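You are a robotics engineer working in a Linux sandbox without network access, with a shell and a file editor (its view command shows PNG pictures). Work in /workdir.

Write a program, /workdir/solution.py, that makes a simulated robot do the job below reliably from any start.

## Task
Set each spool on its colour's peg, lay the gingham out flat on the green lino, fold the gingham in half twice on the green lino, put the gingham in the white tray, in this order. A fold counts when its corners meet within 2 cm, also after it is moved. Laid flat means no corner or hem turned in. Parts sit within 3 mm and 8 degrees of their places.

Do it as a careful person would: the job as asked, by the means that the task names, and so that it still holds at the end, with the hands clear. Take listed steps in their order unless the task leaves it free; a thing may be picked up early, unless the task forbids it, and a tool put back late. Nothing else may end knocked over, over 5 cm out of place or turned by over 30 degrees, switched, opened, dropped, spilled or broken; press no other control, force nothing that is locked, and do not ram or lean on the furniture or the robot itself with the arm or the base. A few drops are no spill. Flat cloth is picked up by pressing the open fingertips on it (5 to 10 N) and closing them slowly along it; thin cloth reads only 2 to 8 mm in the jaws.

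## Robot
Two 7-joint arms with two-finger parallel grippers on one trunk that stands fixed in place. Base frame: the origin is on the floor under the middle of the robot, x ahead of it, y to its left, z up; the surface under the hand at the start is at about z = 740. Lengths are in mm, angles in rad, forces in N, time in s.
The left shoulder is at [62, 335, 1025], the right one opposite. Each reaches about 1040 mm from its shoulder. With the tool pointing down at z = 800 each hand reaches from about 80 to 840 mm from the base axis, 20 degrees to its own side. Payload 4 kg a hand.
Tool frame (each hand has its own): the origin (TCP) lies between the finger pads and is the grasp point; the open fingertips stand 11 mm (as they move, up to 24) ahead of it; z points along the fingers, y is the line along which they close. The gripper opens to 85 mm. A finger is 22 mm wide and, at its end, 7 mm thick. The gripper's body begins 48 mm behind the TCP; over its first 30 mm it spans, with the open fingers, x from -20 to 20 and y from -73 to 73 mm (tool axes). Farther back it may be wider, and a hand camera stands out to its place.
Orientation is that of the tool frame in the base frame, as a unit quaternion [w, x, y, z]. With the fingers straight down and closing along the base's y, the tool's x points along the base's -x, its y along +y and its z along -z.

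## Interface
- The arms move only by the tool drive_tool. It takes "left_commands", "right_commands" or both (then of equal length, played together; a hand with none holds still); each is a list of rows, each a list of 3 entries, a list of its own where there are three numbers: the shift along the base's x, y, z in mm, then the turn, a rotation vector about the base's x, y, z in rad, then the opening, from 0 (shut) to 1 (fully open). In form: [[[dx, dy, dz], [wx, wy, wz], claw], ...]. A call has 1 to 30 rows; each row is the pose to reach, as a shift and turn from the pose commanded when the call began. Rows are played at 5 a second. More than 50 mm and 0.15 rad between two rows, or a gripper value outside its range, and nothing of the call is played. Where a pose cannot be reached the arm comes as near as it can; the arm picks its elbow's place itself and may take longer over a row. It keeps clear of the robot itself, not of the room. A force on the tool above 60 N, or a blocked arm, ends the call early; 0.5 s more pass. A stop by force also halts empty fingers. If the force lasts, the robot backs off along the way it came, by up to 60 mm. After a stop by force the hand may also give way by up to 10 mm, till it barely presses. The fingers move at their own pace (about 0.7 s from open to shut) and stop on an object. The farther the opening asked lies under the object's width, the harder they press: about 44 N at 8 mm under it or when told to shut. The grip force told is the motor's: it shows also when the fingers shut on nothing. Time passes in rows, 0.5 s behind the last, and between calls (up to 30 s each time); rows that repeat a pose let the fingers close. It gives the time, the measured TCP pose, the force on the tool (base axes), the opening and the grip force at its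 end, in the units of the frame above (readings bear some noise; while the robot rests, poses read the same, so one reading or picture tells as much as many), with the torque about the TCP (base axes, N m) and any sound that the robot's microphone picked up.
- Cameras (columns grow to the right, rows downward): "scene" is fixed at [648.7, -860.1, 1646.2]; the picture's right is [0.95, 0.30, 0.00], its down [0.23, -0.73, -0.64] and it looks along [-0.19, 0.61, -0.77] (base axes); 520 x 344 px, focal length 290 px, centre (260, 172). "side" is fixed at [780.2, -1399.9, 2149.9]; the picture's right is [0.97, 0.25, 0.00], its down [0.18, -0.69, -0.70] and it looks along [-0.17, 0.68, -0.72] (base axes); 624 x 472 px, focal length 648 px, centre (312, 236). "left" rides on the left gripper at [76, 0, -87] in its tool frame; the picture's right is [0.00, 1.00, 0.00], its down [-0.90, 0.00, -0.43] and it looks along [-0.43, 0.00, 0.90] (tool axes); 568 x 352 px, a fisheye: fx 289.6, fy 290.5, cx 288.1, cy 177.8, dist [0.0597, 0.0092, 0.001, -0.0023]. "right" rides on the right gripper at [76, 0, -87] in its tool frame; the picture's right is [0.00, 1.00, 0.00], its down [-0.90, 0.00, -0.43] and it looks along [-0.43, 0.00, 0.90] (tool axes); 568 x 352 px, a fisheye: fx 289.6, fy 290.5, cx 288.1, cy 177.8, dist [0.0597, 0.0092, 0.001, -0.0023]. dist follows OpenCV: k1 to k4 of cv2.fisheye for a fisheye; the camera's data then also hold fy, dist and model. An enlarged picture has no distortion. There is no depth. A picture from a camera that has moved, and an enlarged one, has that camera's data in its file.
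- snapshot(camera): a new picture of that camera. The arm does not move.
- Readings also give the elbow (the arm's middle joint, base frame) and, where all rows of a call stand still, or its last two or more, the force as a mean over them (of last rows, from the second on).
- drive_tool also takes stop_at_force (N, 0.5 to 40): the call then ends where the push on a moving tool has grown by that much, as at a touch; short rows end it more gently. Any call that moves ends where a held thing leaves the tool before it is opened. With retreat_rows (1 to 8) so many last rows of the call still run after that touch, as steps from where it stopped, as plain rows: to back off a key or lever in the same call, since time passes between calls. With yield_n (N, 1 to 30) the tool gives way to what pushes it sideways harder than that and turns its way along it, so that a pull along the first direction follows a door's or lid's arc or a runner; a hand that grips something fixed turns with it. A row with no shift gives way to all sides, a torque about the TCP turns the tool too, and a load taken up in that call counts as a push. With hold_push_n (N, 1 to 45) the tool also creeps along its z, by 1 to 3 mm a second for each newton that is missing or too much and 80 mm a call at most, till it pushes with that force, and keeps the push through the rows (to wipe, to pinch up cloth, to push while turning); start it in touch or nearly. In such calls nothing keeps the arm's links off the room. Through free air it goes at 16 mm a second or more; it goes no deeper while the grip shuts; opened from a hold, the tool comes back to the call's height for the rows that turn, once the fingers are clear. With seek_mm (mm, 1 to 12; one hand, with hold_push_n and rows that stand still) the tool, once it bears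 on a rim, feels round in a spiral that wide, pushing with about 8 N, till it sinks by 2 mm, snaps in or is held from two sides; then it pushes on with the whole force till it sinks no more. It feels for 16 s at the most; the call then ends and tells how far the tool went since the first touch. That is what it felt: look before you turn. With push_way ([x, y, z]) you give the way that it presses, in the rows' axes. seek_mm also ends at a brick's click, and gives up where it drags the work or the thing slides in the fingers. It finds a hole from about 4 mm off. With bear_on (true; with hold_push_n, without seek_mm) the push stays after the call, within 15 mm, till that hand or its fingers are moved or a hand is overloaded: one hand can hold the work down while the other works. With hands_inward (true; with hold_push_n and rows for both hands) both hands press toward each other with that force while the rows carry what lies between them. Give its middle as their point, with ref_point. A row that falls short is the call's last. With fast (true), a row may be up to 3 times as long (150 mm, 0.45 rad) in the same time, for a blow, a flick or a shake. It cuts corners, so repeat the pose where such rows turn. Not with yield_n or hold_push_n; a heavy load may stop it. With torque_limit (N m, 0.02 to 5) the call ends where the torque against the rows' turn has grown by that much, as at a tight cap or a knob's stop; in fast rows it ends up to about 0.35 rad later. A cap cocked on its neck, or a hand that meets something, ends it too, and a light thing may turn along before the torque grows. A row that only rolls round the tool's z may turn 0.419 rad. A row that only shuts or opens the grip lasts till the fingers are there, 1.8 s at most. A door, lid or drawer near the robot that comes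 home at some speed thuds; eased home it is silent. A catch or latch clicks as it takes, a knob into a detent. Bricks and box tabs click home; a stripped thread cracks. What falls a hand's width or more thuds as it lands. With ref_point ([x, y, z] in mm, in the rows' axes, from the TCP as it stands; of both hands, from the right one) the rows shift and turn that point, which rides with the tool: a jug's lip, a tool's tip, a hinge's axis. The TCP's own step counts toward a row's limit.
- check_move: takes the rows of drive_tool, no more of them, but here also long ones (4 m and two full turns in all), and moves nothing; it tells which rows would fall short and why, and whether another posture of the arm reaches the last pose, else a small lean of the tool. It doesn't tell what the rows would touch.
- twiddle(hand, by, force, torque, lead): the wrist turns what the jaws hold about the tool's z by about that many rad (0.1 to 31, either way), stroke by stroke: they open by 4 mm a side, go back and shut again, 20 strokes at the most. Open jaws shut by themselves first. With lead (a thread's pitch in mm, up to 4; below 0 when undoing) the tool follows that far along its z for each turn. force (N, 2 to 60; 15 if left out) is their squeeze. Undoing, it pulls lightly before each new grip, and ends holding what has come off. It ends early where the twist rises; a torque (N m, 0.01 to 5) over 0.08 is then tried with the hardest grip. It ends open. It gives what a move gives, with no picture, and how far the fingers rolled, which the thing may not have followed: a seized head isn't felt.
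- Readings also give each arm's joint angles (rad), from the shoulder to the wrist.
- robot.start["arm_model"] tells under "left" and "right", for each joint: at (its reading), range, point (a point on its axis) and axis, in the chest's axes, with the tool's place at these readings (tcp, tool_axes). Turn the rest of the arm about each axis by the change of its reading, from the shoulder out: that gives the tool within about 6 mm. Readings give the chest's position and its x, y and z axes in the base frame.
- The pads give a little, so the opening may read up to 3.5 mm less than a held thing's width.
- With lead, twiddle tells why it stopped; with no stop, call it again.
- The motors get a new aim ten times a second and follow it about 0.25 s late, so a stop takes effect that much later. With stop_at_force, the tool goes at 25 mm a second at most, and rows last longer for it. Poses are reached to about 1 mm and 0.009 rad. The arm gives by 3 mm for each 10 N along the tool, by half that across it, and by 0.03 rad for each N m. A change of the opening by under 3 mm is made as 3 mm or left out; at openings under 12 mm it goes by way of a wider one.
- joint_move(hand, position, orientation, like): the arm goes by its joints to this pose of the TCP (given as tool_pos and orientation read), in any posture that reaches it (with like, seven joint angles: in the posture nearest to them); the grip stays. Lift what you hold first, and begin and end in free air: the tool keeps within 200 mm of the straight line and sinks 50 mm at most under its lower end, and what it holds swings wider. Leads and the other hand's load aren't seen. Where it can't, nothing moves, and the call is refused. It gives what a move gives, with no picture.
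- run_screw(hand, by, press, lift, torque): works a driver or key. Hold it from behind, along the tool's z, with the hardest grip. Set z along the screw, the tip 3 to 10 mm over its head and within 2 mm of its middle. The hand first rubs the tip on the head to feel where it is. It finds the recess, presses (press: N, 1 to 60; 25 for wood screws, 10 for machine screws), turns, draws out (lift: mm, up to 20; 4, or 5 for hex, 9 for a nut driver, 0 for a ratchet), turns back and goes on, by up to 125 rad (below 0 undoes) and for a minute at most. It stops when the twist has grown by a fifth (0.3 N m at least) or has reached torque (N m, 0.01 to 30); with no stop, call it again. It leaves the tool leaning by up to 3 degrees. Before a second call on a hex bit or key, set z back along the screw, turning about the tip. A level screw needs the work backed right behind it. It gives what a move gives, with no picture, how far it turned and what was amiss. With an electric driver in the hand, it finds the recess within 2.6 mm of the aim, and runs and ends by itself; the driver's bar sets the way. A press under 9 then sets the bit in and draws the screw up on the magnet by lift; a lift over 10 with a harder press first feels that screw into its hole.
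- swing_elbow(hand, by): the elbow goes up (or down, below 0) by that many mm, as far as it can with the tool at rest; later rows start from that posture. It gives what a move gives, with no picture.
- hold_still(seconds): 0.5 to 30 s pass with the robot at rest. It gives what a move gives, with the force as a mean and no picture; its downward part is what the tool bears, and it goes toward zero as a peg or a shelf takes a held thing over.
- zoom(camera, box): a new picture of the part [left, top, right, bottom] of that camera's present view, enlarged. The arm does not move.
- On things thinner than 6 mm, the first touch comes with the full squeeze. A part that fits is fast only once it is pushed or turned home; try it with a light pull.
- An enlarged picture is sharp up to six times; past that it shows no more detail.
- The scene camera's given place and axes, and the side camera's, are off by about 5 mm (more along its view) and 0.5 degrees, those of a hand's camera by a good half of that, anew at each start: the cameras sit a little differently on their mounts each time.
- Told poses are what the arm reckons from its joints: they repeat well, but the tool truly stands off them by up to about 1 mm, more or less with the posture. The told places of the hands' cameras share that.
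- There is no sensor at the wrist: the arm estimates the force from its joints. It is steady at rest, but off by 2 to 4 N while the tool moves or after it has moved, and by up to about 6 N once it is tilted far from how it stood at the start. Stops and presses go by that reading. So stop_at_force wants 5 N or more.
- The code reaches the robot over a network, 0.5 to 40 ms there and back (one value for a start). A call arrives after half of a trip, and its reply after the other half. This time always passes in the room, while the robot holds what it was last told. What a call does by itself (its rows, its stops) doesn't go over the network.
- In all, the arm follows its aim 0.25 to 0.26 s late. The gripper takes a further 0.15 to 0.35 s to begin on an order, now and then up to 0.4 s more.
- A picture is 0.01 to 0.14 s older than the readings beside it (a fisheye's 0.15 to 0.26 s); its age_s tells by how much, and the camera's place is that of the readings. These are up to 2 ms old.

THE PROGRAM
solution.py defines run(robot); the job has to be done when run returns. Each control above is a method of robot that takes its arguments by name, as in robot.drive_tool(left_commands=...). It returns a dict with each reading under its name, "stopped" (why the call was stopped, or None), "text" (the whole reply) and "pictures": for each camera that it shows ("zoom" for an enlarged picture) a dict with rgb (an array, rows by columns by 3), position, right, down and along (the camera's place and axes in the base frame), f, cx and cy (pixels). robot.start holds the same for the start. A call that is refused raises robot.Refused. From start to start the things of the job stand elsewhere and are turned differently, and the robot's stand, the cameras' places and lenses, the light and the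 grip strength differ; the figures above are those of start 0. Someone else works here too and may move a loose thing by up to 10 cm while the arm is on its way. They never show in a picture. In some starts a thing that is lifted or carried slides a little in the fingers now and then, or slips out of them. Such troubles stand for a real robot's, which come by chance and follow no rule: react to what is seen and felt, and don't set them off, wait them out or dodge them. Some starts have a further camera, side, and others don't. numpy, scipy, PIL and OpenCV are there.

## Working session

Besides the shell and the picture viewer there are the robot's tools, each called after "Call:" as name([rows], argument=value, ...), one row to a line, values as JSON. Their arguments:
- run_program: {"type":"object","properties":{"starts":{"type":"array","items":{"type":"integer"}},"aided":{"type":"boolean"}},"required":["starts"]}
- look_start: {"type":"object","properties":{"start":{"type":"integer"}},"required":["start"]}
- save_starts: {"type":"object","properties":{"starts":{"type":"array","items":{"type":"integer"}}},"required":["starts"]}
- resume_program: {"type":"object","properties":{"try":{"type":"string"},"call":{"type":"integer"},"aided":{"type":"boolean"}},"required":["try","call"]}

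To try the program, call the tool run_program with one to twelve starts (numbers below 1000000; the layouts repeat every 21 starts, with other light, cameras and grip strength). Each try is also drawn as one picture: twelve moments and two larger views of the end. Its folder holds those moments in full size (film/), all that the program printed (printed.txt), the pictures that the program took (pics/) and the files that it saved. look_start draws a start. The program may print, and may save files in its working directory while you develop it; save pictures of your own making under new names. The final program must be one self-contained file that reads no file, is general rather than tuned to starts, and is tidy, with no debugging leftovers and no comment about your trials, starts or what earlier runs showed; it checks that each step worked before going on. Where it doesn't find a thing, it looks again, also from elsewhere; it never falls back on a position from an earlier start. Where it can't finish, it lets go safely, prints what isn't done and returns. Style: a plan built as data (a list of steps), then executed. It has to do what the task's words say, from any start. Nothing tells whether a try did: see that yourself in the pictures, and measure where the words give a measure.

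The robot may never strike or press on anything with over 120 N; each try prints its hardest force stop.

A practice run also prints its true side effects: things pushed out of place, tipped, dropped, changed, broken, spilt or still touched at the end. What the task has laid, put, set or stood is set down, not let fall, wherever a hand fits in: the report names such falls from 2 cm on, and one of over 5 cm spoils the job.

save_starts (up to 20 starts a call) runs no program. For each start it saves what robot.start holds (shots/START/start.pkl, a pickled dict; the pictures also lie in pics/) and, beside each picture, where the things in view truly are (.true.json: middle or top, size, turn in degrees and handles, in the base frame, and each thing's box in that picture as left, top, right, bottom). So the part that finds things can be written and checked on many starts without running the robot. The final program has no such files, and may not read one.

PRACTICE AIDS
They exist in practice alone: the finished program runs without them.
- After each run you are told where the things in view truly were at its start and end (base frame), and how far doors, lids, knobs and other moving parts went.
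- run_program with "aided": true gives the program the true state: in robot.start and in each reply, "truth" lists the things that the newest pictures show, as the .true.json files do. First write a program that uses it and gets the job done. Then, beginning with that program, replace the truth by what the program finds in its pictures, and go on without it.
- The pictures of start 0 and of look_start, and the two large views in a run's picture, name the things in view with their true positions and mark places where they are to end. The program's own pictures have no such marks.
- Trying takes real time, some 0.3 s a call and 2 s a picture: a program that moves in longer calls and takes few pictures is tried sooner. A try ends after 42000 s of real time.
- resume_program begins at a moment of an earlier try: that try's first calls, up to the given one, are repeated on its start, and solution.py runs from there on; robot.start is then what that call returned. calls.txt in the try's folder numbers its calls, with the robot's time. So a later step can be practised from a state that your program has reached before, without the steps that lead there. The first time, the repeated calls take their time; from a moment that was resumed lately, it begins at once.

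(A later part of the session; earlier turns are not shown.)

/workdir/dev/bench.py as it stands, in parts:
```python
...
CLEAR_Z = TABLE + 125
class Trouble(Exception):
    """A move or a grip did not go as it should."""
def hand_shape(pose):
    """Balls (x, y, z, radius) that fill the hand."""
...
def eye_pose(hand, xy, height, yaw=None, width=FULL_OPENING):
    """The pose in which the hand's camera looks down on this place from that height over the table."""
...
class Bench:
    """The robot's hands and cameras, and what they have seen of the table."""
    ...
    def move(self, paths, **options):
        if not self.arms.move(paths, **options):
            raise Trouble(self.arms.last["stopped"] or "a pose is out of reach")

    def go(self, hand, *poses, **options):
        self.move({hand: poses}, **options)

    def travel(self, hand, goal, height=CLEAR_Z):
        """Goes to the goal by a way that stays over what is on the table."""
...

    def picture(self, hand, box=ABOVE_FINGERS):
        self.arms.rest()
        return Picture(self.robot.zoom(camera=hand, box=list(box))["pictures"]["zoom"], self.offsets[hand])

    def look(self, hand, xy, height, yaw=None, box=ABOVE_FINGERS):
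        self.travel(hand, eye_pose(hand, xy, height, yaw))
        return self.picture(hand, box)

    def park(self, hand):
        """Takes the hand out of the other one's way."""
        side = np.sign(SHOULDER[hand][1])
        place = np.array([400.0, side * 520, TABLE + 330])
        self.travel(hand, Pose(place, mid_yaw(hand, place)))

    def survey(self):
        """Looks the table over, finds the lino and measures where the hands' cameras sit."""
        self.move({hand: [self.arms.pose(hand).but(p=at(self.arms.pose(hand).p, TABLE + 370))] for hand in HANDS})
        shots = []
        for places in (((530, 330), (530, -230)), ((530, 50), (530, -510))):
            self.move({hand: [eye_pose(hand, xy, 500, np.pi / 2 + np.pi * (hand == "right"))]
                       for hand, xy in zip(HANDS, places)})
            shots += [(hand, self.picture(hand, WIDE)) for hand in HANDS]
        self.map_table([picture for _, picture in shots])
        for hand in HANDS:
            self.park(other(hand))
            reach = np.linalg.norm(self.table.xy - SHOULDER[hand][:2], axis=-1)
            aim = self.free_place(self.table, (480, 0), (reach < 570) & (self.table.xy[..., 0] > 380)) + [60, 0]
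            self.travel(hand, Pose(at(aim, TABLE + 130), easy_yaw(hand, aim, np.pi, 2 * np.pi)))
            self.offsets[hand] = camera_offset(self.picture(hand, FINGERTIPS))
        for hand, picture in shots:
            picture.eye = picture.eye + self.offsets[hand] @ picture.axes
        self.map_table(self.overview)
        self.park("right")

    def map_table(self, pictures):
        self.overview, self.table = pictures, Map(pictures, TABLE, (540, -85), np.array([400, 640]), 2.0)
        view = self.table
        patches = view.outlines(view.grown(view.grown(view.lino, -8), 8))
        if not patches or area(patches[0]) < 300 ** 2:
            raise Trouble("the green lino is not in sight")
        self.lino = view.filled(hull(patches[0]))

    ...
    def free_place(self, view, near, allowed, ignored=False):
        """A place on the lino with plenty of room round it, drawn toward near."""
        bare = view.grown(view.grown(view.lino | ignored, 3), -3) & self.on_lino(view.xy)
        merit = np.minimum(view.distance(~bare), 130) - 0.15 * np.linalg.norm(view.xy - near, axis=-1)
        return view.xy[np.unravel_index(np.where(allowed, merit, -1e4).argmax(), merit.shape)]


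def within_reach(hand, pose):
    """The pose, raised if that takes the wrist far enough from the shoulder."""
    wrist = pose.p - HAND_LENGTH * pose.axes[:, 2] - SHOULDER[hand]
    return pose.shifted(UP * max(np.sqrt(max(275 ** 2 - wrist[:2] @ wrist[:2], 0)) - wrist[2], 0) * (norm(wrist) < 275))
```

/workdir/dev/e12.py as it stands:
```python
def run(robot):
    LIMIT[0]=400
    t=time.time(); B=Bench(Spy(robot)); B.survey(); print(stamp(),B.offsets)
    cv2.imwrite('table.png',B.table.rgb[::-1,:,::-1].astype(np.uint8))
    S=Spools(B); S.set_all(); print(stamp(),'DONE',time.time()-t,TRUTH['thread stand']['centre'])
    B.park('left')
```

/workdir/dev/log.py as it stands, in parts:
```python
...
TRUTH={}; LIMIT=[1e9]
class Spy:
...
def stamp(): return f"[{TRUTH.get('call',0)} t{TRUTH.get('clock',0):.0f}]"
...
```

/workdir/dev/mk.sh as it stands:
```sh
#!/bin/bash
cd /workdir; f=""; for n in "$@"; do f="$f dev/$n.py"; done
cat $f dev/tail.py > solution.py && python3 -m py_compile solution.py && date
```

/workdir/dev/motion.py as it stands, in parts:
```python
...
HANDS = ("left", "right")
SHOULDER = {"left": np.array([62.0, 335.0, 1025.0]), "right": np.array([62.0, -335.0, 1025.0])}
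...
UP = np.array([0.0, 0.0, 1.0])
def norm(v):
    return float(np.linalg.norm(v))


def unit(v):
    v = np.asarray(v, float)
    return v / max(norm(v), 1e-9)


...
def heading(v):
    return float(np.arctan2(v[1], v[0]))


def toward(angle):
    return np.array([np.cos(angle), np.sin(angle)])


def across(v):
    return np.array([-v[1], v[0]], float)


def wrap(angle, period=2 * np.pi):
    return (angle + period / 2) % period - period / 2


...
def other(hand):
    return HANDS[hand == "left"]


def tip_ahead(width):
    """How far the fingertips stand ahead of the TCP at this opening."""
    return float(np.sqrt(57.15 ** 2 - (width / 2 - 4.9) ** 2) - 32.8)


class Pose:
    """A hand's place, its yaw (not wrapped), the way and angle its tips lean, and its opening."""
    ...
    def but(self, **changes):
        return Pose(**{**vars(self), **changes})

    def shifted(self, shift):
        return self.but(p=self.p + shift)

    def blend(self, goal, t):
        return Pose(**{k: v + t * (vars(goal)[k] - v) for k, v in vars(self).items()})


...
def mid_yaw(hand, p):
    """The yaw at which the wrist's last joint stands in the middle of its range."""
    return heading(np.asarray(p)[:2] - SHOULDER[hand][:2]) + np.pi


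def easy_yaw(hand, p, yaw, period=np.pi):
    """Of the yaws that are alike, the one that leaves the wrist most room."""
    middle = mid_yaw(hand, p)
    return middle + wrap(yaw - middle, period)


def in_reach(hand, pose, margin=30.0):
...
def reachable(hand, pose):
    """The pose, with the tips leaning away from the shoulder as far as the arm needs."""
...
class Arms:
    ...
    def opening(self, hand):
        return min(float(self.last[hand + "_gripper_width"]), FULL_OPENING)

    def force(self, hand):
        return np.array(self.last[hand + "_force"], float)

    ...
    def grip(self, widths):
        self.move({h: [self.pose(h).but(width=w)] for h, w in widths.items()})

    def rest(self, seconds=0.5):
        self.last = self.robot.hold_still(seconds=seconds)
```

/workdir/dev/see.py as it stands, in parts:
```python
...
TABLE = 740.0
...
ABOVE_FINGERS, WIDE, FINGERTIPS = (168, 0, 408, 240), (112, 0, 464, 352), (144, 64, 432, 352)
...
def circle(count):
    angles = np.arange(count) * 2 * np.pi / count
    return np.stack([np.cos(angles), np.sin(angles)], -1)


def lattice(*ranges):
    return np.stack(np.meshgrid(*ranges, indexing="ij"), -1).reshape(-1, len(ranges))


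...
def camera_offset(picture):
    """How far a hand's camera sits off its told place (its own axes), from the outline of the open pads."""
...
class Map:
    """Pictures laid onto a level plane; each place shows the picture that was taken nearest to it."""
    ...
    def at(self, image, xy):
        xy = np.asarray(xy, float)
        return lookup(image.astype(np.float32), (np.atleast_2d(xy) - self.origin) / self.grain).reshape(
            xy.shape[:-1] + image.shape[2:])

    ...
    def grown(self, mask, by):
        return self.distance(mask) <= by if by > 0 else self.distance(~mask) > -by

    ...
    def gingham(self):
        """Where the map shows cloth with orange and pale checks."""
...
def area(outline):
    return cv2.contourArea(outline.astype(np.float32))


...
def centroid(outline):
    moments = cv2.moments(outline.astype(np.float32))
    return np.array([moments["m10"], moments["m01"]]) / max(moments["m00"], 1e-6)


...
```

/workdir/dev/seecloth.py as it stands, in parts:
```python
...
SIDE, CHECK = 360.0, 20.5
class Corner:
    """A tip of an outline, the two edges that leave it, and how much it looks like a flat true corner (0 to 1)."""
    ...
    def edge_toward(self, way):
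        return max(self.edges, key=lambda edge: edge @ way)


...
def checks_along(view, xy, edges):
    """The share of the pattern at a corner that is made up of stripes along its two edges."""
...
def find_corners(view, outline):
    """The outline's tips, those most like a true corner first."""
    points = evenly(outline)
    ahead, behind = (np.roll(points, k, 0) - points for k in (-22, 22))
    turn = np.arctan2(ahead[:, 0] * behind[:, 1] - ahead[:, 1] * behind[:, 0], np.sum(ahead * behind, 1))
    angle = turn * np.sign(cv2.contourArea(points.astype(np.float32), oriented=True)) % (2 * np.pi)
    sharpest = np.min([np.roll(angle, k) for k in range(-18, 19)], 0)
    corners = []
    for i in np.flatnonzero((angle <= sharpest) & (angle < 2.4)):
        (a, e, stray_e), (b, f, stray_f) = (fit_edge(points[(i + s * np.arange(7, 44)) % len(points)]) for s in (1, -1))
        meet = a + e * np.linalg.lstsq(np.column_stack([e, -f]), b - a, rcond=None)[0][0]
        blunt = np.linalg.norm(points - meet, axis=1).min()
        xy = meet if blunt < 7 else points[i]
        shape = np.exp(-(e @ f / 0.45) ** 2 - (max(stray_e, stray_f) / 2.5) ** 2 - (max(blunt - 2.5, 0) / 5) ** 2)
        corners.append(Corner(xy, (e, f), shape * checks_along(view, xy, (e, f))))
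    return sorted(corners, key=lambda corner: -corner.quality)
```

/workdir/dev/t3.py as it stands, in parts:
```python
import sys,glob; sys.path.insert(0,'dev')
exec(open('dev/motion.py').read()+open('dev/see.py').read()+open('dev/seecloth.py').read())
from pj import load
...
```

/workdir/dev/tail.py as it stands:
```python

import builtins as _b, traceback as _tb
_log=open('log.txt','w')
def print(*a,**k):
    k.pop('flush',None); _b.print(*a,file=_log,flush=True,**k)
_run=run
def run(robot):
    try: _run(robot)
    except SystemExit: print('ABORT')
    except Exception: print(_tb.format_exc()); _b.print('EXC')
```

View /workdir/view/m.png

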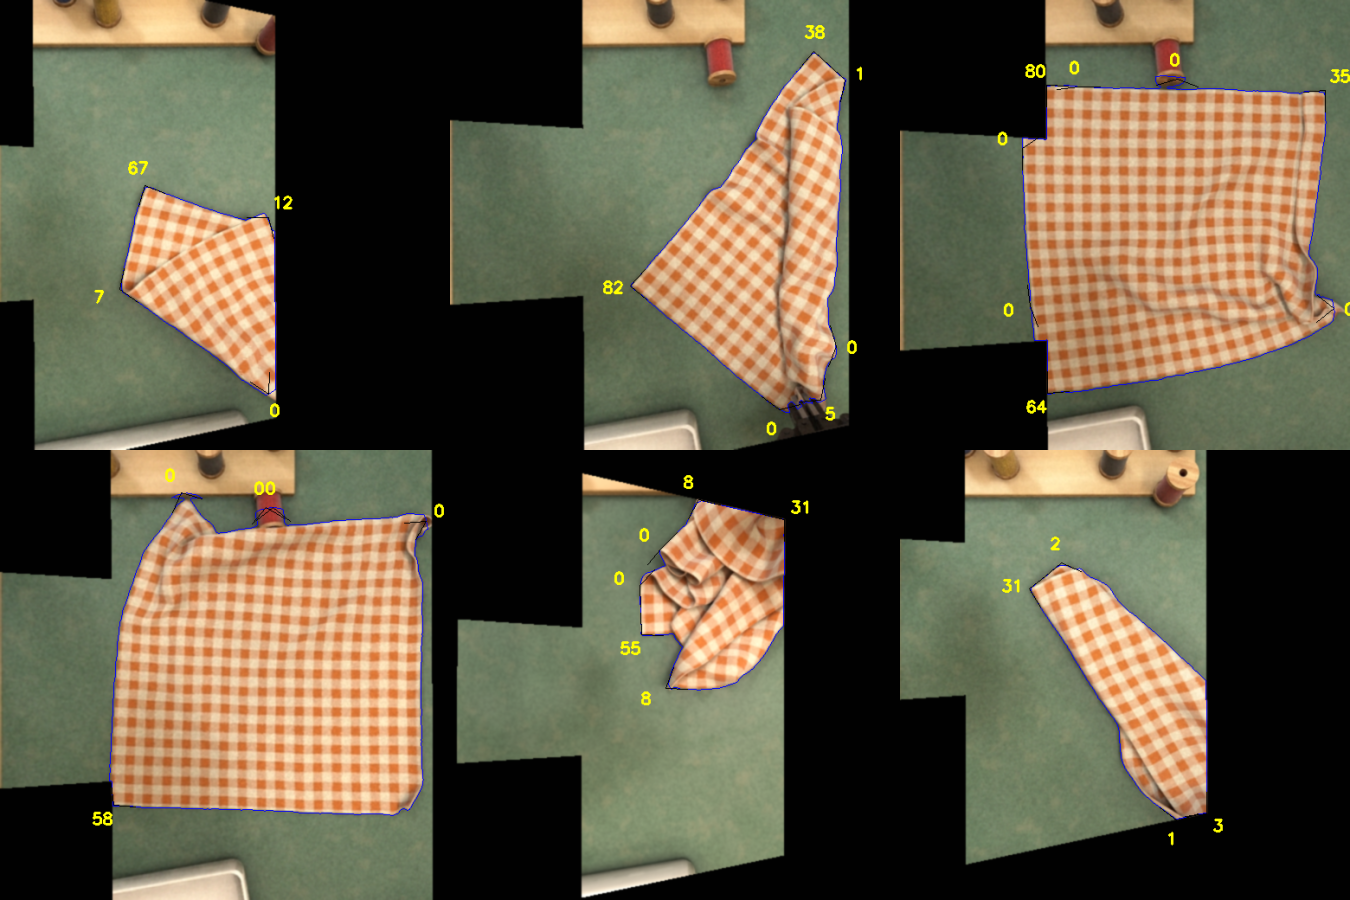

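```bash
cd /workdir && python3 - <<'E'
s=open('dev/seecloth.py').read()
s=s.replace('''        corners.append(Corner(xy, (e, f), shape * checks_along(view, xy, (e, f))))''','''        beside = lattice([-9], np.arange(-9, 30, 3))
        free = view.at(view.seen & (view.warmth < 0.11), xy + np.vstack([beside, beside[:, ::-1]]) @ np.array([e, f]))
        corners.append(Corner(xy, (e, f), shape * free.mean() ** 2 * checks_along(view, xy, (e, f))))''')
open('dev/seecloth.py','w').write(s)

s=open('dev/bench.py').read()
a=s.index('    def survey(self):'); b=s.index('    def map_table')
s=s[:a]+'''    def look_with_both(self, places, height):
        """A wide picture from each hand, the cameras on the inner side."""
        self.travel_both({hand: eye_pose(hand, xy, height, np.pi / 2 + np.pi * (hand == "right"))
                          for hand, xy in zip(HANDS, places)})
        return [self.picture(hand, WIDE) for hand in HANDS]

    def survey(self):
        """Looks the whole table over and finds the lino."""
        self.map_table(self.look_with_both(((530, 330), (530, -230)), 500) +
                       self.look_with_both(((530, 50), (530, -510)), 500))

    def calibrate(self):
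        """Measures where the hands' cameras sit, against bare lino."""
        for hand in HANDS:
            self.park(other(hand))
            reach = np.linalg.norm(self.table.xy - SHOULDER[hand][:2], axis=-1)
            aim = self.free_place(self.table, (480, 0), (reach < 570) & (self.table.xy[..., 0] > 380)) + [60, 0]
            self.travel(hand, Pose(at(aim, TABLE + 130), easy_yaw(hand, aim, np.pi, 2 * np.pi)))
            self.offsets[hand] = camera_offset(self.picture(hand, FINGERTIPS))
        for hand, picture in zip(itertools.cycle(HANDS), self.overview):
            picture.eye = picture.eye + self.offsets[hand] @ picture.axes
        self.map_table(self.overview)
        self.park("right")

'''+s[b:]
s=s.replace('''    def picture(self, hand''','''    def travel_both(self, goals):
        """Takes the hands to their goals together, over what is on the table."""
        paths = {}
        for hand, goal in goals.items():
            rise, fall = (pose.but(p=at(pose.p, max(pose.p[2], CLEAR_Z))) for pose in (self.arms.pose(hand), goal))
            paths[hand] = [within_reach(hand, rise.blend(fall, t)) for t in (0, 0.25, 0.5, 0.75)]
            paths[hand] += [fall, fall.blend(goal, 0.5), fall.blend(goal, 0.85), goal]
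        self.move(paths)

    def picture(self, hand''')
s=s.replace('''        self.travel(hand, eye_pose(hand, xy, height, yaw))''','''        self.travel(hand, eye_pose(hand, xy, height, yaw))''')
open('dev/bench.py','w').write(s)
E
cat > dev/cloth.py <<'E'


# ---------------------------------------------------------------- the cloth

PINCH_WIDTH, PINCH_PUSH = 26.0, 6.0
FROM_SIDE, FROM_HEM = 14.0, 9.0
GOOD_CORNER = 0.3


def side_of(hand):
    return np.sign(SHOULDER[hand][1])


def pinch_pose(hand, xy, closing, width=PINCH_WIDTH):
    """The pose just over the table in which the fingers close that way on this place."""
    return Pose(at(xy, TABLE + tip_ahead(width) + 7), easy_yaw(hand, xy, heading(closing) - np.pi / 2), width=width)


def corner_pose(hand, corner, way):
    """The pose that pinches, close by the corner, the hem that runs about that way."""
    hem = corner.edge_toward(way)
    side = next(edge for edge in corner.edges if edge is not hem)
    inward = across(hem) * np.sign(across(hem) @ side)
    return pinch_pose(hand, corner.xy + FROM_SIDE * hem + FROM_HEM * side, inward)


def hands_apart(poses):
    a, b = (hand_shape(pose) for pose in poses)
    return (np.linalg.norm(a[:, None, :3] - b[None, :, :3], axis=-1) - a[:, None, 3] - b[None, :, 3]).min()


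class Cloth:
    """Spreads the gingham, folds it and puts it in the tray."""

    def __init__(self, bench):
        self.bench, self.arms, self.place = bench, bench.arms, None

    def choose_place(self):
        """Finds the middle of the widest strip of free lino."""
        view = self.bench.table
        bare = view.grown(view.grown(view.lino | view.grown(view.gingham(), 12), 12), -12)
        ys, x = view.xy[:, 0, 1], 510.0
        blocked = ys[np.any(~bare & (abs(view.xy[..., 0] - x) < SIDE / 2), 1)]
        room = abs(ys[:, None] - blocked).min(1) - SIDE / 2
        best = np.argmax(np.minimum(room, 50) - 0.1 * abs(ys))
        self.place = np.array([x, ys[best]])
        print("place", self.place, room[best])

    def read(self, pictures, middle, half=330):
        view = Map(pictures, TABLE + 2, middle, half)
        outlines = view.outlines(view.gingham())
        if not outlines or area(outlines[0]) < 50 ** 2:
            raise Trouble("the gingham is not in sight")
        corners = find_corners(view, outlines[0])
        show(view, outlines[0], corners)
        return view, outlines[0], corners

    def inspect(self):
        """The cloth's map, outline and corners, seen with both hands."""
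        return self.read(self.bench.look_with_both([self.place + [0, 115 * side_of(h)] for h in HANDS], 470), self.place)

    def pinch(self, poses):
        """Presses the open fingertips on the cloth, shuts them and lifts them a little."""
        arms = self.arms
        self.bench.travel_both(poses)
        arms.move({hand: [pose.shifted(-4 * UP)] * 2 for hand, pose in poses.items()}, hold_push_n=PINCH_PUSH)
        arms.move({hand: [arms.pose(hand).but(width=0)] for hand in poses}, hold_push_n=PINCH_PUSH)
        self.bench.move({hand: [arms.pose(hand).shifted(25 * UP)] for hand in poses})
        state("pinched")
        self.check_hold(poses)

    def check_hold(self, hands):
        if any(self.arms.opening(hand) < 0.7 for hand in hands):
            raise Trouble("the cloth is not in the fingers")

    def take_corners(self, corners, ways):
        """Looks at each hand's corner from close by and pinches its hem that runs the given way."""
        self.bench.travel_both({hand: eye_pose(hand, corner.xy, 240, corner_pose(hand, corner, ways[hand]).yaw)
                                for hand, corner in corners.items()})
        poses = {}
        for hand, corner in corners.items():
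            found = [c for c in self.read([self.bench.picture(hand)], corner.xy, 110)[2] if norm(c.xy - corner.xy) < 25]
            if not found:
                raise Trouble("a corner is no longer where it was seen")
            poses[hand] = corner_pose(hand, found[0], ways[hand])
        self.pinch(poses)

    def release(self, ways):
        """Opens the fingers just over the table and strokes the hem down the given way."""
        paths = {}
        for hand, way in ways.items():
            low = self.arms.pose(hand).but(width=PINCH_WIDTH)
            paths[hand] = [low.shifted(at(35 * way, 0)), low.shifted(at(45 * way, 50))]
        self.arms.grip({hand: PINCH_WIDTH for hand in ways})
        self.bench.move(paths, step=18)
        state("released")

    def let_go(self):
        """Lowers whatever the hands still hold, opens them and lifts them clear."""
        for hand in HANDS:
            if self.arms.asked[hand] == 0:
                self.arms.grip({hand: 50})
        for hand in HANDS:
            now = self.arms.pose(hand)
            self.arms.go(hand, within_reach(hand, now.but(p=at(now.p, max(now.p[2], CLEAR_Z + 60)))))

    def lane(self, hand):
        return self.place + [-200, -140 * side_of(hand)], self.place + [170, 225 * side_of(hand)]

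    def trail(self, hand):
        """Lifts the held cloth till it hangs free and lays it out behind the hand; tells the way it was drawn."""
        self.bench.park(other(hand))
        first, last = self.lane(hand)
        way, now = unit(last - first), self.arms.pose(hand)
        yaw = easy_yaw(hand, self.place, heading(way) - np.pi / 2)
        lift = [now.but(p=at(now.p, TABLE + 200)), Pose(at((now.p[:2] + self.place) / 2, TABLE + 460), now.yaw, width=0),
                Pose(at(first, TABLE + 490), yaw, width=0)]
        self.bench.go(hand, *[reachable(hand, pose) for pose in lift], step=35)
        self.arms.rest(1.0)
        lay = [Pose(at(first + t * (last - first), TABLE + z), yaw, width=0) for t, z in ((0.35, 310), (0.7, 130), (1, 60))]
        self.bench.go(hand, *[reachable(hand, pose) for pose in lay], step=28)
        state("trailed")
        self.check_hold([hand])
        return way

    def shake_out(self, outline):
        """Takes the heap by its top and draws it out, so that a corner trails behind."""
        middle = centroid(outline)
        hand = min(HANDS, key=lambda h: norm(middle - SHOULDER[h][:2]))
        self.bench.park(other(hand))
        for height in (50, 36):
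            pose = reachable(hand, Pose(at(middle, TABLE + height), mid_yaw(hand, middle), width=50))
            self.bench.travel(hand, pose)
            self.arms.grip({hand: 0})
            state("heap")
            if self.arms.opening(hand) > 1:
                break
        else:
            self.pinch({hand: reachable(hand, pinch_pose(hand, middle, across(middle - SHOULDER[hand][:2]), 45))})
        self.release({hand: self.trail(hand)})

    def abreast(self, middle, z, gap, yaws, turn=np.pi / 2):
        """Poses of the shut hands that far apart on a level line."""
        return {hand: reachable(hand, Pose(at(middle + side_of(hand) * gap / 2 * toward(turn), z), yaws[hand], width=0))
                for hand in HANDS}

    def move_abreast(self, stages, **options):
        return self.arms.move({hand: [stage[hand] for stage in stages] for hand in HANDS}, **options)

    def spread_between_hands(self):
        """Lifts the cloth by both hands, draws it taut and lays it down; tells how far apart the hands are."""
        now = {hand: self.arms.pose(hand) for hand in HANDS}
        line, middle = now["left"].p - now["right"].p, (now["left"].p + now["right"].p)[:2] / 2
        gap, turn = norm(line[:2]) - 6, wrap(np.pi / 2 - heading(line))
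        start = self.place + [-235, 0]
        yaws = {h: np.clip(now[h].yaw + turn + wrap(np.pi / 2 - now[h].yaw - turn, np.pi), np.pi / 2, 1.5 * np.pi)
                for h in HANDS}
        stages = [self.abreast(middle + t * (start - middle), TABLE + z, gap,
                               {h: now[h].yaw + t * (yaws[h] - now[h].yaw) for h in HANDS}, heading(line) + t * turn)
                  for t, z in ((0, 120), (0.2, 250), (0.5, 360), (0.75, 395), (1, 395))]
        if not self.move_abreast(stages, step=35):
            raise Trouble(self.arms.last["stopped"] or "a pose is out of reach")
        for _ in range(4):
            free = self.move_abreast([self.abreast(start, TABLE + 395, max(gap, 430), yaws)], stop_at_force=7)
            pull = (self.arms.force("right") - self.arms.force("left"))[1] / 2
            gap = norm(self.arms.pose("left").p - self.arms.pose("right").p)
            print("  stretch", round(gap), round(pull, 1))
            if free or pull > 2.5:
                break
        gap -= 8
        state("taut")
        self.check_hold(HANDS)
        stages = [self.abreast(self.place + [x, 0], TABLE + z, gap, yaws) for x, z in ((-235, 395), (120, 62), (162, 29))]
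        if not self.move_abreast(stages, step=25):
            raise Trouble(self.arms.last["stopped"] or "a pose is out of reach")
        state("laid")
        return gap

    def can_take(self, hand, corner, way):
        pose = corner_pose(hand, corner, way)
        held = self.arms.asked[other(hand)] == 0
        return in_reach(hand, pose, 20) and (not held or hands_apart([pose, self.arms.pose(other(hand))]) > 50)

    def open_out(self, holder, corner):
        """Opens the cloth out from one corner, taking a second one with the other hand till they share a hem."""
        self.bench.park(other(holder))
        self.take_corners({holder: corner}, {holder: corner.edges[0]})
        way, free = self.trail(holder), other(holder)
        aim = self.lane(holder)[1] - 330 * way
        for _ in range(3):
            held = self.arms.pose(holder).p[:2]
            corners = self.read([self.bench.look(free, aim, 430, heading(way) + np.pi / 2, WIDE)], aim, 300)[2]
            corners = [c for c in corners if self.can_take(free, c, held - c.xy)]
            if not corners:
                raise Trouble("no second corner is free")
            corner = max(corners, key=lambda c: min(c.quality, 0.45) + 0.2 * (270 < norm(c.xy - held) < 365) *
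                         (c.quality > 0.15) + norm(c.xy - held) / 4000)
            print("  second", corner.xy, round(corner.quality, 2), round(norm(corner.xy - held)))
            self.take_corners({free: corner}, {free: held - corner.xy})
            gap = self.spread_between_hands()
            if 290 < gap < 360:
                break
            holder, free = free, holder
            self.release({free: toward(0)})
            way, aim = toward(np.pi / 2), self.place + [-40, 0]
        self.release({hand: toward(0) for hand in HANDS if self.arms.asked[hand] == 0})

    def best_pair(self, corners):
        """Two true corners that share a hem and that the hands can take together; or None."""
        pairs = []
        for left, right in itertools.permutations([c for c in corners if c.quality > GOOD_CORNER], 2):
            line = left.xy - right.xy
            shared = min(right.edge_toward(line) @ unit(line), -left.edge_toward(-line) @ unit(line)) > 0.9
            if shared and abs(norm(line) - SIDE + 20) < 35 and line[1] > 0 \
                    and self.can_take("left", left, -line) and self.can_take("right", right, line):
                pairs.append((min(left.quality, right.quality) + unit(line)[1], left, right))
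        return max(pairs, key=lambda pair: pair[0])[1:] if pairs else None

    def lay_flat(self):
        self.bench.survey()
        self.choose_place()
        seen = self.read(self.bench.overview, (540, -85), np.array([400, 640]))
        for _ in range(12):
            view, outline, corners = seen
            square = as_square(outline, corners)
            if square is not None:
                return square
            pair = self.best_pair(corners)
            single = [(hand, c) for c in corners if c.quality > GOOD_CORNER
                      for hand in sorted(HANDS, key=lambda h: -side_of(h) * (c.xy - self.place)[1])
                      if self.can_take(hand, c, c.edges[0])]
            try:
                if pair:
                    line = pair[0].xy - pair[1].xy
                    self.take_corners(dict(zip(HANDS, pair)), {"left": -line, "right": line})
                    self.spread_between_hands()
                    self.release({hand: toward(0) for hand in HANDS})
                elif single:
                    self.open_out(*single[0])
                else:
                    self.shake_out(outline)
            except Trouble as trouble:
                print(f"gingham: {trouble}; looking again")
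                self.let_go()
            seen = self.inspect()
        raise Trouble("the gingham does not lie flat")


def as_square(outline, corners):
    """The cloth's four corners, counterclockwise, if it lies flat; or None."""
    if len(corners) < 4 or corners[3].quality < GOOD_CORNER:
        return None
    middle = np.mean([c.xy for c in corners[:4]], 0)
    square = sorted(corners[:4], key=lambda c: heading(c.xy - middle))
    sides = [norm(a.xy - b.xy) for a, b in zip(square, square[1:] + square[:1])]
    print("  square", np.round(sides), round(area(outline) / SIDE ** 2, 3))
    return square if min(sides) > SIDE - 14 and area(outline) > 0.96 * SIDE ** 2 else None
E
cat > dev/clog.py <<'E'

def gtruth():
    g=TRUTH.get('gingham')
    return (np.round(g['own_corners']).astype(int).tolist(),g['lies_open']) if g else None
SHOWN=[0]; CUR={}
def show(view,outline,corners,tag=''):
    im=np.ascontiguousarray(view.rgb[:,:,::-1].clip(0,255).astype(np.uint8)); px=lambda p:tuple(np.round((np.array(p[:2])-view.origin)/view.grain).astype(int).tolist())
    cv2.polylines(im,[np.round((outline-view.origin)/view.grain).astype(np.int32)],True,(255,0,0),1)
    g=gtruth()
    for t in g[0] if g else []: cv2.circle(im,px(t),6,(255,0,255),2)
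    im=np.ascontiguousarray(im[::-1])
    for c in corners:
        if c.quality>0.04:
            x,y=px(c.xy-24*unit(c.edges[0]+c.edges[1])); cv2.putText(im,'%d'%(100*c.quality),(x-12,len(im)-y+6),0,0.75,(0,255,255),2)
    SHOWN[0]+=1; big=len(im)>300
    cv2.imwrite(f"{'v' if big else 'c'}{TRUTH.get('call',0):03d}.jpg",im)
    print(stamp(),'see' if big else ' close',[(np.round(c.xy).astype(int).tolist(),round(float(c.quality),2))+((round(min(norm(c.xy-t[:2]) for t in g[0])),) if g else ()) for c in corners[:4 if big else 1] if c.quality>0.04],g[1] if g and big else '')
def state(tag):
    r=CUR['B'].arms.last; i=lambda v:np.round(v).astype(int).tolist()
    print(stamp(),tag,*[f"{h[0]}{i(r[h+'_tool_pos'])} w{r[h+'_gripper_width']}" for h in HANDS if CUR['B'].arms.asked[h]<30],*(gtruth() or ()))
def begin(robot,limit):
    LIMIT[0]=limit; B=CUR['B']=Bench(Spy(robot)); return B
E
cat > dev/e13.py <<'E'
def run(robot):
    t=time.time(); B=begin(robot,330); B.survey(); B.calibrate(); print(stamp(),B.offsets)
    C=Cloth(B); sq=C.lay_flat(); print(stamp(),'FLAT',[c.xy for c in sq],time.time()-t)
E
sed -i 's/B.survey(); print/B.survey(); B.calibrate(); print/; s/,TRUTH\[.thread stand.\]\[.centre.\])/)/' dev/e12.py
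dev/mk.sh motion see seecloth bench spools cloth log clog e13
```

```text
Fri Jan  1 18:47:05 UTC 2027
```

Call:
run_program(starts=[3,8,15,18,19], aided=true)

```text
start 3: the program ran to its end; ended at 331 s after 180 calls; force stops 0; side effects: none; picture: runs/019_start3/film.png
truly, at the start (base frame, mm): red linen spool middle [467.0, 180.0, 769.0], turned -33.0 degrees; green linen spool middle [593.0, 149.0, 769.0], turned 59.0 degrees; blue linen spool middle [528.0, 172.0, 769.0], turned -179.0 degrees; yellow linen spool middle [383.0, 157.0, 769.0], turned -90.0 degrees; black linen spool middle [509.0, 128.0, 769.0], turned 93.0 degrees; gingham middle [745.0, 200.0, 761.0], its own corners [[762.0, 170.0, 744.0], [780.0, 75.0, 754.0], [784.0, 96.0, 776.0], [677.0, 305.0, 741.0]], 24% lying open; green lino top [540.0, -135.0, 740.0], turned -90.0 degrees; fabric tray top [403.0, -512.0, 744.0], turned -93.0 degrees; thread stand middle [443.0, 245.0, 772.0], turned -90.0 degrees; thread board middle [443.0, 205.0, 744.0], turned -90.0 degrees; yellow painting t-shirt middle [716.0, -460.0, 775.0], its own corners (two of the hem, then the upper outer ends) [[797.0, -464.0, 742.0], [721.0, -483.0, 741.0], [700.0, -361.0, 741.0], [777.0, -533.0, 743.0]], the middle of its top edge [625.0, -407.0, 742.0], 17% lying open
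truly, at the end (base frame, mm): red linen spool middle [467.0, 180.0, 769.0], turned -33.0 degrees; green linen spool middle [593.0, 149.0, 769.0], turned 59.0 degrees; blue linen spool middle [528.0, 172.0, 769.0], turned -179.0 degrees; yellow linen spool middle [383.0, 157.0, 769.0], turned -90.0 degrees; black linen spool middle [509.0, 128.0, 769.0], turned 93.0 degrees; gingham middle [623.0, 47.0, 752.0], its own corners [[503.0, -71.0, 741.0], [673.0, -9.0, 743.0], [686.0, -59.0, 741.0], [544.0, 26.0, 742.0]], 26% lying open; green lino top [540.0, -135.0, 740.0], turned -90.0 degrees; fabric tray top [403.0, -512.0, 744.0], turned -93.0 degrees; binding leaflet middle [932.0, 100.0, 873.0], turned -90.0 degrees; thread board middle [443.0, 205.0, 744.0], turned -90.0 degrees; thread stand middle [443.0, 245.0, 772.0], turned -90.0 degrees; mailer leaflet middle [932.0, -370.0, 873.0], turned -90.0 degrees; yellow painting t-shirt middle [716.0, -460.0, 775.0], its own corners (two of the hem, then the upper outer ends) [[797.0, -464.0, 742.0], [721.0, -483.0, 741.0], [700.0, -361.0, 741.0], [777.0, -533.0, 743.0]], the middle of its top edge [625.0, -407.0, 742.0], 17% lying open

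start 8: the program ran to its end; ended at 20 s after 12 calls; force stops 0; side effects: none; picture: runs/019_start8/film.png
truly, at the start (base frame, mm): red linen spool middle [493.0, 207.0, 769.0], turned -90.0 degrees; green linen spool middle [641.0, 231.0, 769.0], turned -14.0 degrees; blue linen spool middle [373.0, 207.0, 769.0], turned -90.0 degrees; yellow linen spool middle [433.0, 207.0, 769.0], turned -90.0 degrees; black linen spool middle [553.0, 207.0, 769.0], turned -90.0 degrees; gingham middle [778.0, 235.0, 759.0], its own corners [[781.0, 200.0, 742.0], [794.0, 108.0, 756.0], [798.0, 100.0, 763.0], [672.0, 289.0, 741.0]], 27% lying open; green lino top [590.0, -85.0, 740.0], turned -90.0 degrees; fabric tray top [476.0, -430.0, 744.0], turned -73.0 degrees; thread stand middle [493.0, 295.0, 772.0], turned -90.0 degrees; thread board middle [493.0, 255.0, 744.0], turned -90.0 degrees; white tray middle [476.0, -430.0, 755.0], turned -73.0 degrees; yellow painting t-shirt middle [766.0, -410.0, 775.0], its own corners (two of the hem, then the upper outer ends) [[847.0, -415.0, 742.0], [771.0, -433.0, 741.0], [750.0, -312.0, 741.0], [827.0, -483.0, 743.0]], the middle of its top edge [674.0, -357.0, 742.0], 17% lying open
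truly, at the end (base frame, mm): red linen spool middle [493.0, 207.0, 769.0], turned -90.0 degrees; green linen spool middle [641.0, 231.0, 769.0], turned -14.0 degrees; blue linen spool middle [373.0, 207.0, 769.0], turned -90.0 degrees; yellow linen spool middle [433.0, 207.0, 769.0], turned -90.0 degrees; black linen spool middle [553.0, 207.0, 769.0], turned -90.0 degrees; gingham middle [778.0, 235.0, 759.0], its own corners [[781.0, 200.0, 742.0], [794.0, 108.0, 756.0], [798.0, 100.0, 763.0], [672.0, 289.0, 741.0]], 27% lying open; green lino top [590.0, -85.0, 740.0], turned -90.0 degrees; fabric tray top [476.0, -430.0, 744.0], turned -73.0 degrees; thread board middle [493.0, 255.0, 744.0], turned -90.0 degrees; thread stand middle [493.0, 295.0, 772.0], turned -90.0 degrees; white tray middle [476.0, -430.0, 755.0], turned -73.0 degrees; black collar middle [595.0, -665.0, 746.0], turned -90.0 degrees; wing nut middle [627.0, -620.0, 751.0], turned -10.0 degrees; red journal middle [665.0, -745.0, 801.0], turned -180.0 degrees; black collar middle [660.0, -665.0, 746.0], turned -90.0 degrees; wing nut middle [692.0, -620.0, 751.0], turned 7.0 degrees
EXC

start 15: the program ran to its end; ended at 330 s after 183 calls; force stops 0; side effects: none; picture: runs/019_start15/film.png
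truly, at the start (base frame, mm): red linen spool middle [442.0, 234.0, 769.0], turned -69.0 degrees; green linen spool middle [572.0, 223.0, 769.0], turned -50.0 degrees; blue linen spool middle [323.0, 207.0, 769.0], turned -90.0 degrees; yellow linen spool middle [383.0, 207.0, 769.0], turned -90.0 degrees; black linen spool middle [503.0, 207.0, 769.0], turned -90.0 degrees; gingham middle [710.0, 228.0, 761.0], its own corners [[735.0, 204.0, 743.0], [756.0, 101.0, 754.0], [756.0, 136.0, 777.0], [617.0, 301.0, 741.0]], 26% lying open; green lino top [540.0, -85.0, 740.0], turned -90.0 degrees; fabric tray top [429.0, -419.0, 744.0], turned -90.0 degrees; thread stand middle [443.0, 295.0, 772.0], turned -90.0 degrees; thread board middle [443.0, 255.0, 744.0], turned -90.0 degrees; white tray middle [429.0, -419.0, 755.0], turned -90.0 degrees; yellow painting t-shirt middle [716.0, -410.0, 775.0], its own corners (two of the hem, then the upper outer ends) [[797.0, -415.0, 742.0], [721.0, -433.0, 741.0], [700.0, -312.0, 741.0], [777.0, -483.0, 743.0]], the middle of its top edge [624.0, -357.0, 742.0], 17% lying open
truly, at the end (base frame, mm): red linen spool middle [442.0, 234.0, 769.0], turned -69.0 degrees; green linen spool middle [572.0, 223.0, 769.0], turned -50.0 degrees; blue linen spool middle [323.0, 207.0, 769.0], turned -90.0 degrees; yellow linen spool middle [383.0, 207.0, 769.0], turned -90.0 degrees; black linen spool middle [503.0, 207.0, 769.0], turned -90.0 degrees; gingham middle [580.0, -42.0, 744.0], its own corners [[668.0, -287.0, 749.0], [447.0, -30.0, 743.0], [619.0, 214.0, 743.0], [394.0, -58.0, 743.0]], 57% lying open; green lino top [540.0, -85.0, 740.0], turned -90.0 degrees; fabric tray top [429.0, -419.0, 744.0], turned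 -90.0 degrees; thread board middle [443.0, 255.0, 744.0], turned -90.0 degrees; thread stand middle [443.0, 295.0, 772.0], turned -90.0 degrees; white tray middle [429.0, -419.0, 755.0], turned -90.0 degrees; yellow painting t-shirt middle [716.0, -410.0, 775.0], its own corners (two of the hem, then the upper outer ends) [[797.0, -415.0, 742.0], [721.0, -433.0, 741.0], [700.0, -312.0, 741.0], [777.0, -483.0, 743.0]], the middle of its top edge [624.0, -357.0, 742.0], 17% lying open

start 18: the program ran to its end; ended at 333 s after 180 calls; force stops 0; side effects: cover fabric is still touched; picture: runs/019_start18/film.png
truly, at the start (base frame, mm): red linen spool middle [397.0, 169.0, 769.0], turned 22.0 degrees; green linen spool middle [566.0, 160.0, 761.0], turned -68.0 degrees; blue linen spool middle [245.0, 150.0, 769.0], turned 123.0 degrees; yellow linen spool middle [333.0, 157.0, 769.0], turned -90.0 degrees; black linen spool middle [502.0, 175.0, 769.0], turned 176.0 degrees; gingham middle [695.0, 200.0, 761.0], its own corners [[712.0, 169.0, 744.0], [730.0, 75.0, 754.0], [734.0, 96.0, 776.0], [627.0, 305.0, 741.0]], 24% lying open; green lino top [490.0, -135.0, 740.0], turned -90.0 degrees; fabric tray top [385.0, -453.0, 744.0], turned -99.0 degrees; thread stand middle [393.0, 245.0, 772.0], turned -90.0 degrees; thread board middle [393.0, 205.0, 744.0], turned -90.0 degrees
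truly, at the end (base frame, mm): red linen spool middle [397.0, 169.0, 769.0], turned 22.0 degrees; green linen spool middle [566.0, 160.0, 761.0], turned -68.0 degrees; blue linen spool middle [245.0, 150.0, 769.0], turned 123.0 degrees; yellow linen spool middle [333.0, 157.0, 769.0], turned -90.0 degrees; black linen spool middle [502.0, 175.0, 769.0], turned 176.0 degrees; gingham middle [509.0, -97.0, 742.0], its own corners [[323.0, -274.0, 741.0], [334.0, 73.0, 741.0], [673.0, 83.0, 748.0], [673.0, -264.0, 744.0]], 96% lying open; green lino top [490.0, -135.0, 740.0], turned -90.0 degrees; fabric tray top [385.0, -453.0, 744.0], turned -99.0 degrees; yellow painting t-shirt middle [666.0, -460.0, 775.0], its own corners (two of the hem, then the upper outer ends) [[747.0, -465.0, 742.0], [671.0, -483.0, 741.0], [650.0, -362.0, 741.0], [727.0, -533.0, 743.0]], the middle of its top edge [574.0, -407.0, 742.0], 17% lying open; binding leaflet middle [882.0, 100.0, 873.0], turned -90.0 degrees; mailer leaflet middle [882.0, -370.0, 873.0], turned -90.0 degrees; thread board middle [393.0, 205.0, 744.0], turned -90.0 degrees; thread stand middle [393.0, 245.0, 772.0], turned -90.0 degrees; white tray middle [385.0, -453.0, 755.0], turned -99.0 degrees; wing nut middle [657.0, -670.0, 751.0], turned -2.0 degrees; wing nut middle [592.0, -670.0, 751.0], turned 7.0 degrees

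start 19: the program ran to its end; ended at 332 s after 173 calls; force stops 0; side effects: cover fabric is still touched; picture: runs/019_start19/film.png
truly, at the start (base frame, mm): red linen spool middle [392.0, 276.0, 769.0], turned -134.0 degrees; green linen spool middle [541.0, 287.0, 769.0], turned 42.0 degrees; blue linen spool middle [246.0, 334.0, 769.0], turned -114.0 degrees; yellow linen spool middle [333.0, 307.0, 769.0], turned -90.0 degrees; black linen spool middle [472.0, 300.0, 769.0], turned 100.0 degrees; gingham middle [674.0, 359.0, 760.0], its own corners [[694.0, 324.0, 741.0], [689.0, 229.0, 757.0], [726.0, 262.0, 765.0], [578.0, 420.0, 741.0]], 23% lying open; green lino top [490.0, 15.0, 740.0], turned -90.0 degrees; fabric tray top [369.0, -353.0, 744.0], turned -94.0 degrees; thread stand middle [393.0, 395.0, 772.0], turned -90.0 degrees; thread board middle [393.0, 355.0, 744.0], turned -90.0 degrees; white tray middle [369.0, -353.0, 755.0], turned -94.0 degrees
truly, at the end (base frame, mm): red linen spool middle [392.0, 276.0, 769.0], turned -134.0 degrees; green linen spool middle [541.0, 287.0, 769.0], turned 42.0 degrees; blue linen spool middle [246.0, 334.0, 769.0], turned -114.0 degrees; yellow linen spool middle [333.0, 307.0, 769.0], turned -90.0 degrees; black linen spool middle [472.0, 300.0, 769.0], turned 100.0 degrees; gingham middle [280.0, 36.0, 930.0], its own corners [[265.0, 191.0, 1111.0], [274.0, -126.0, 1122.0], [298.0, -140.0, 750.0], [279.0, 188.0, 746.0]], 11% lying open; green lino top [490.0, 15.0, 740.0], turned -90.0 degrees; fabric tray top [369.0, -353.0, 744.0], turned -94.0 degrees; thread board middle [393.0, 355.0, 744.0], turned -90.0 degrees
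```

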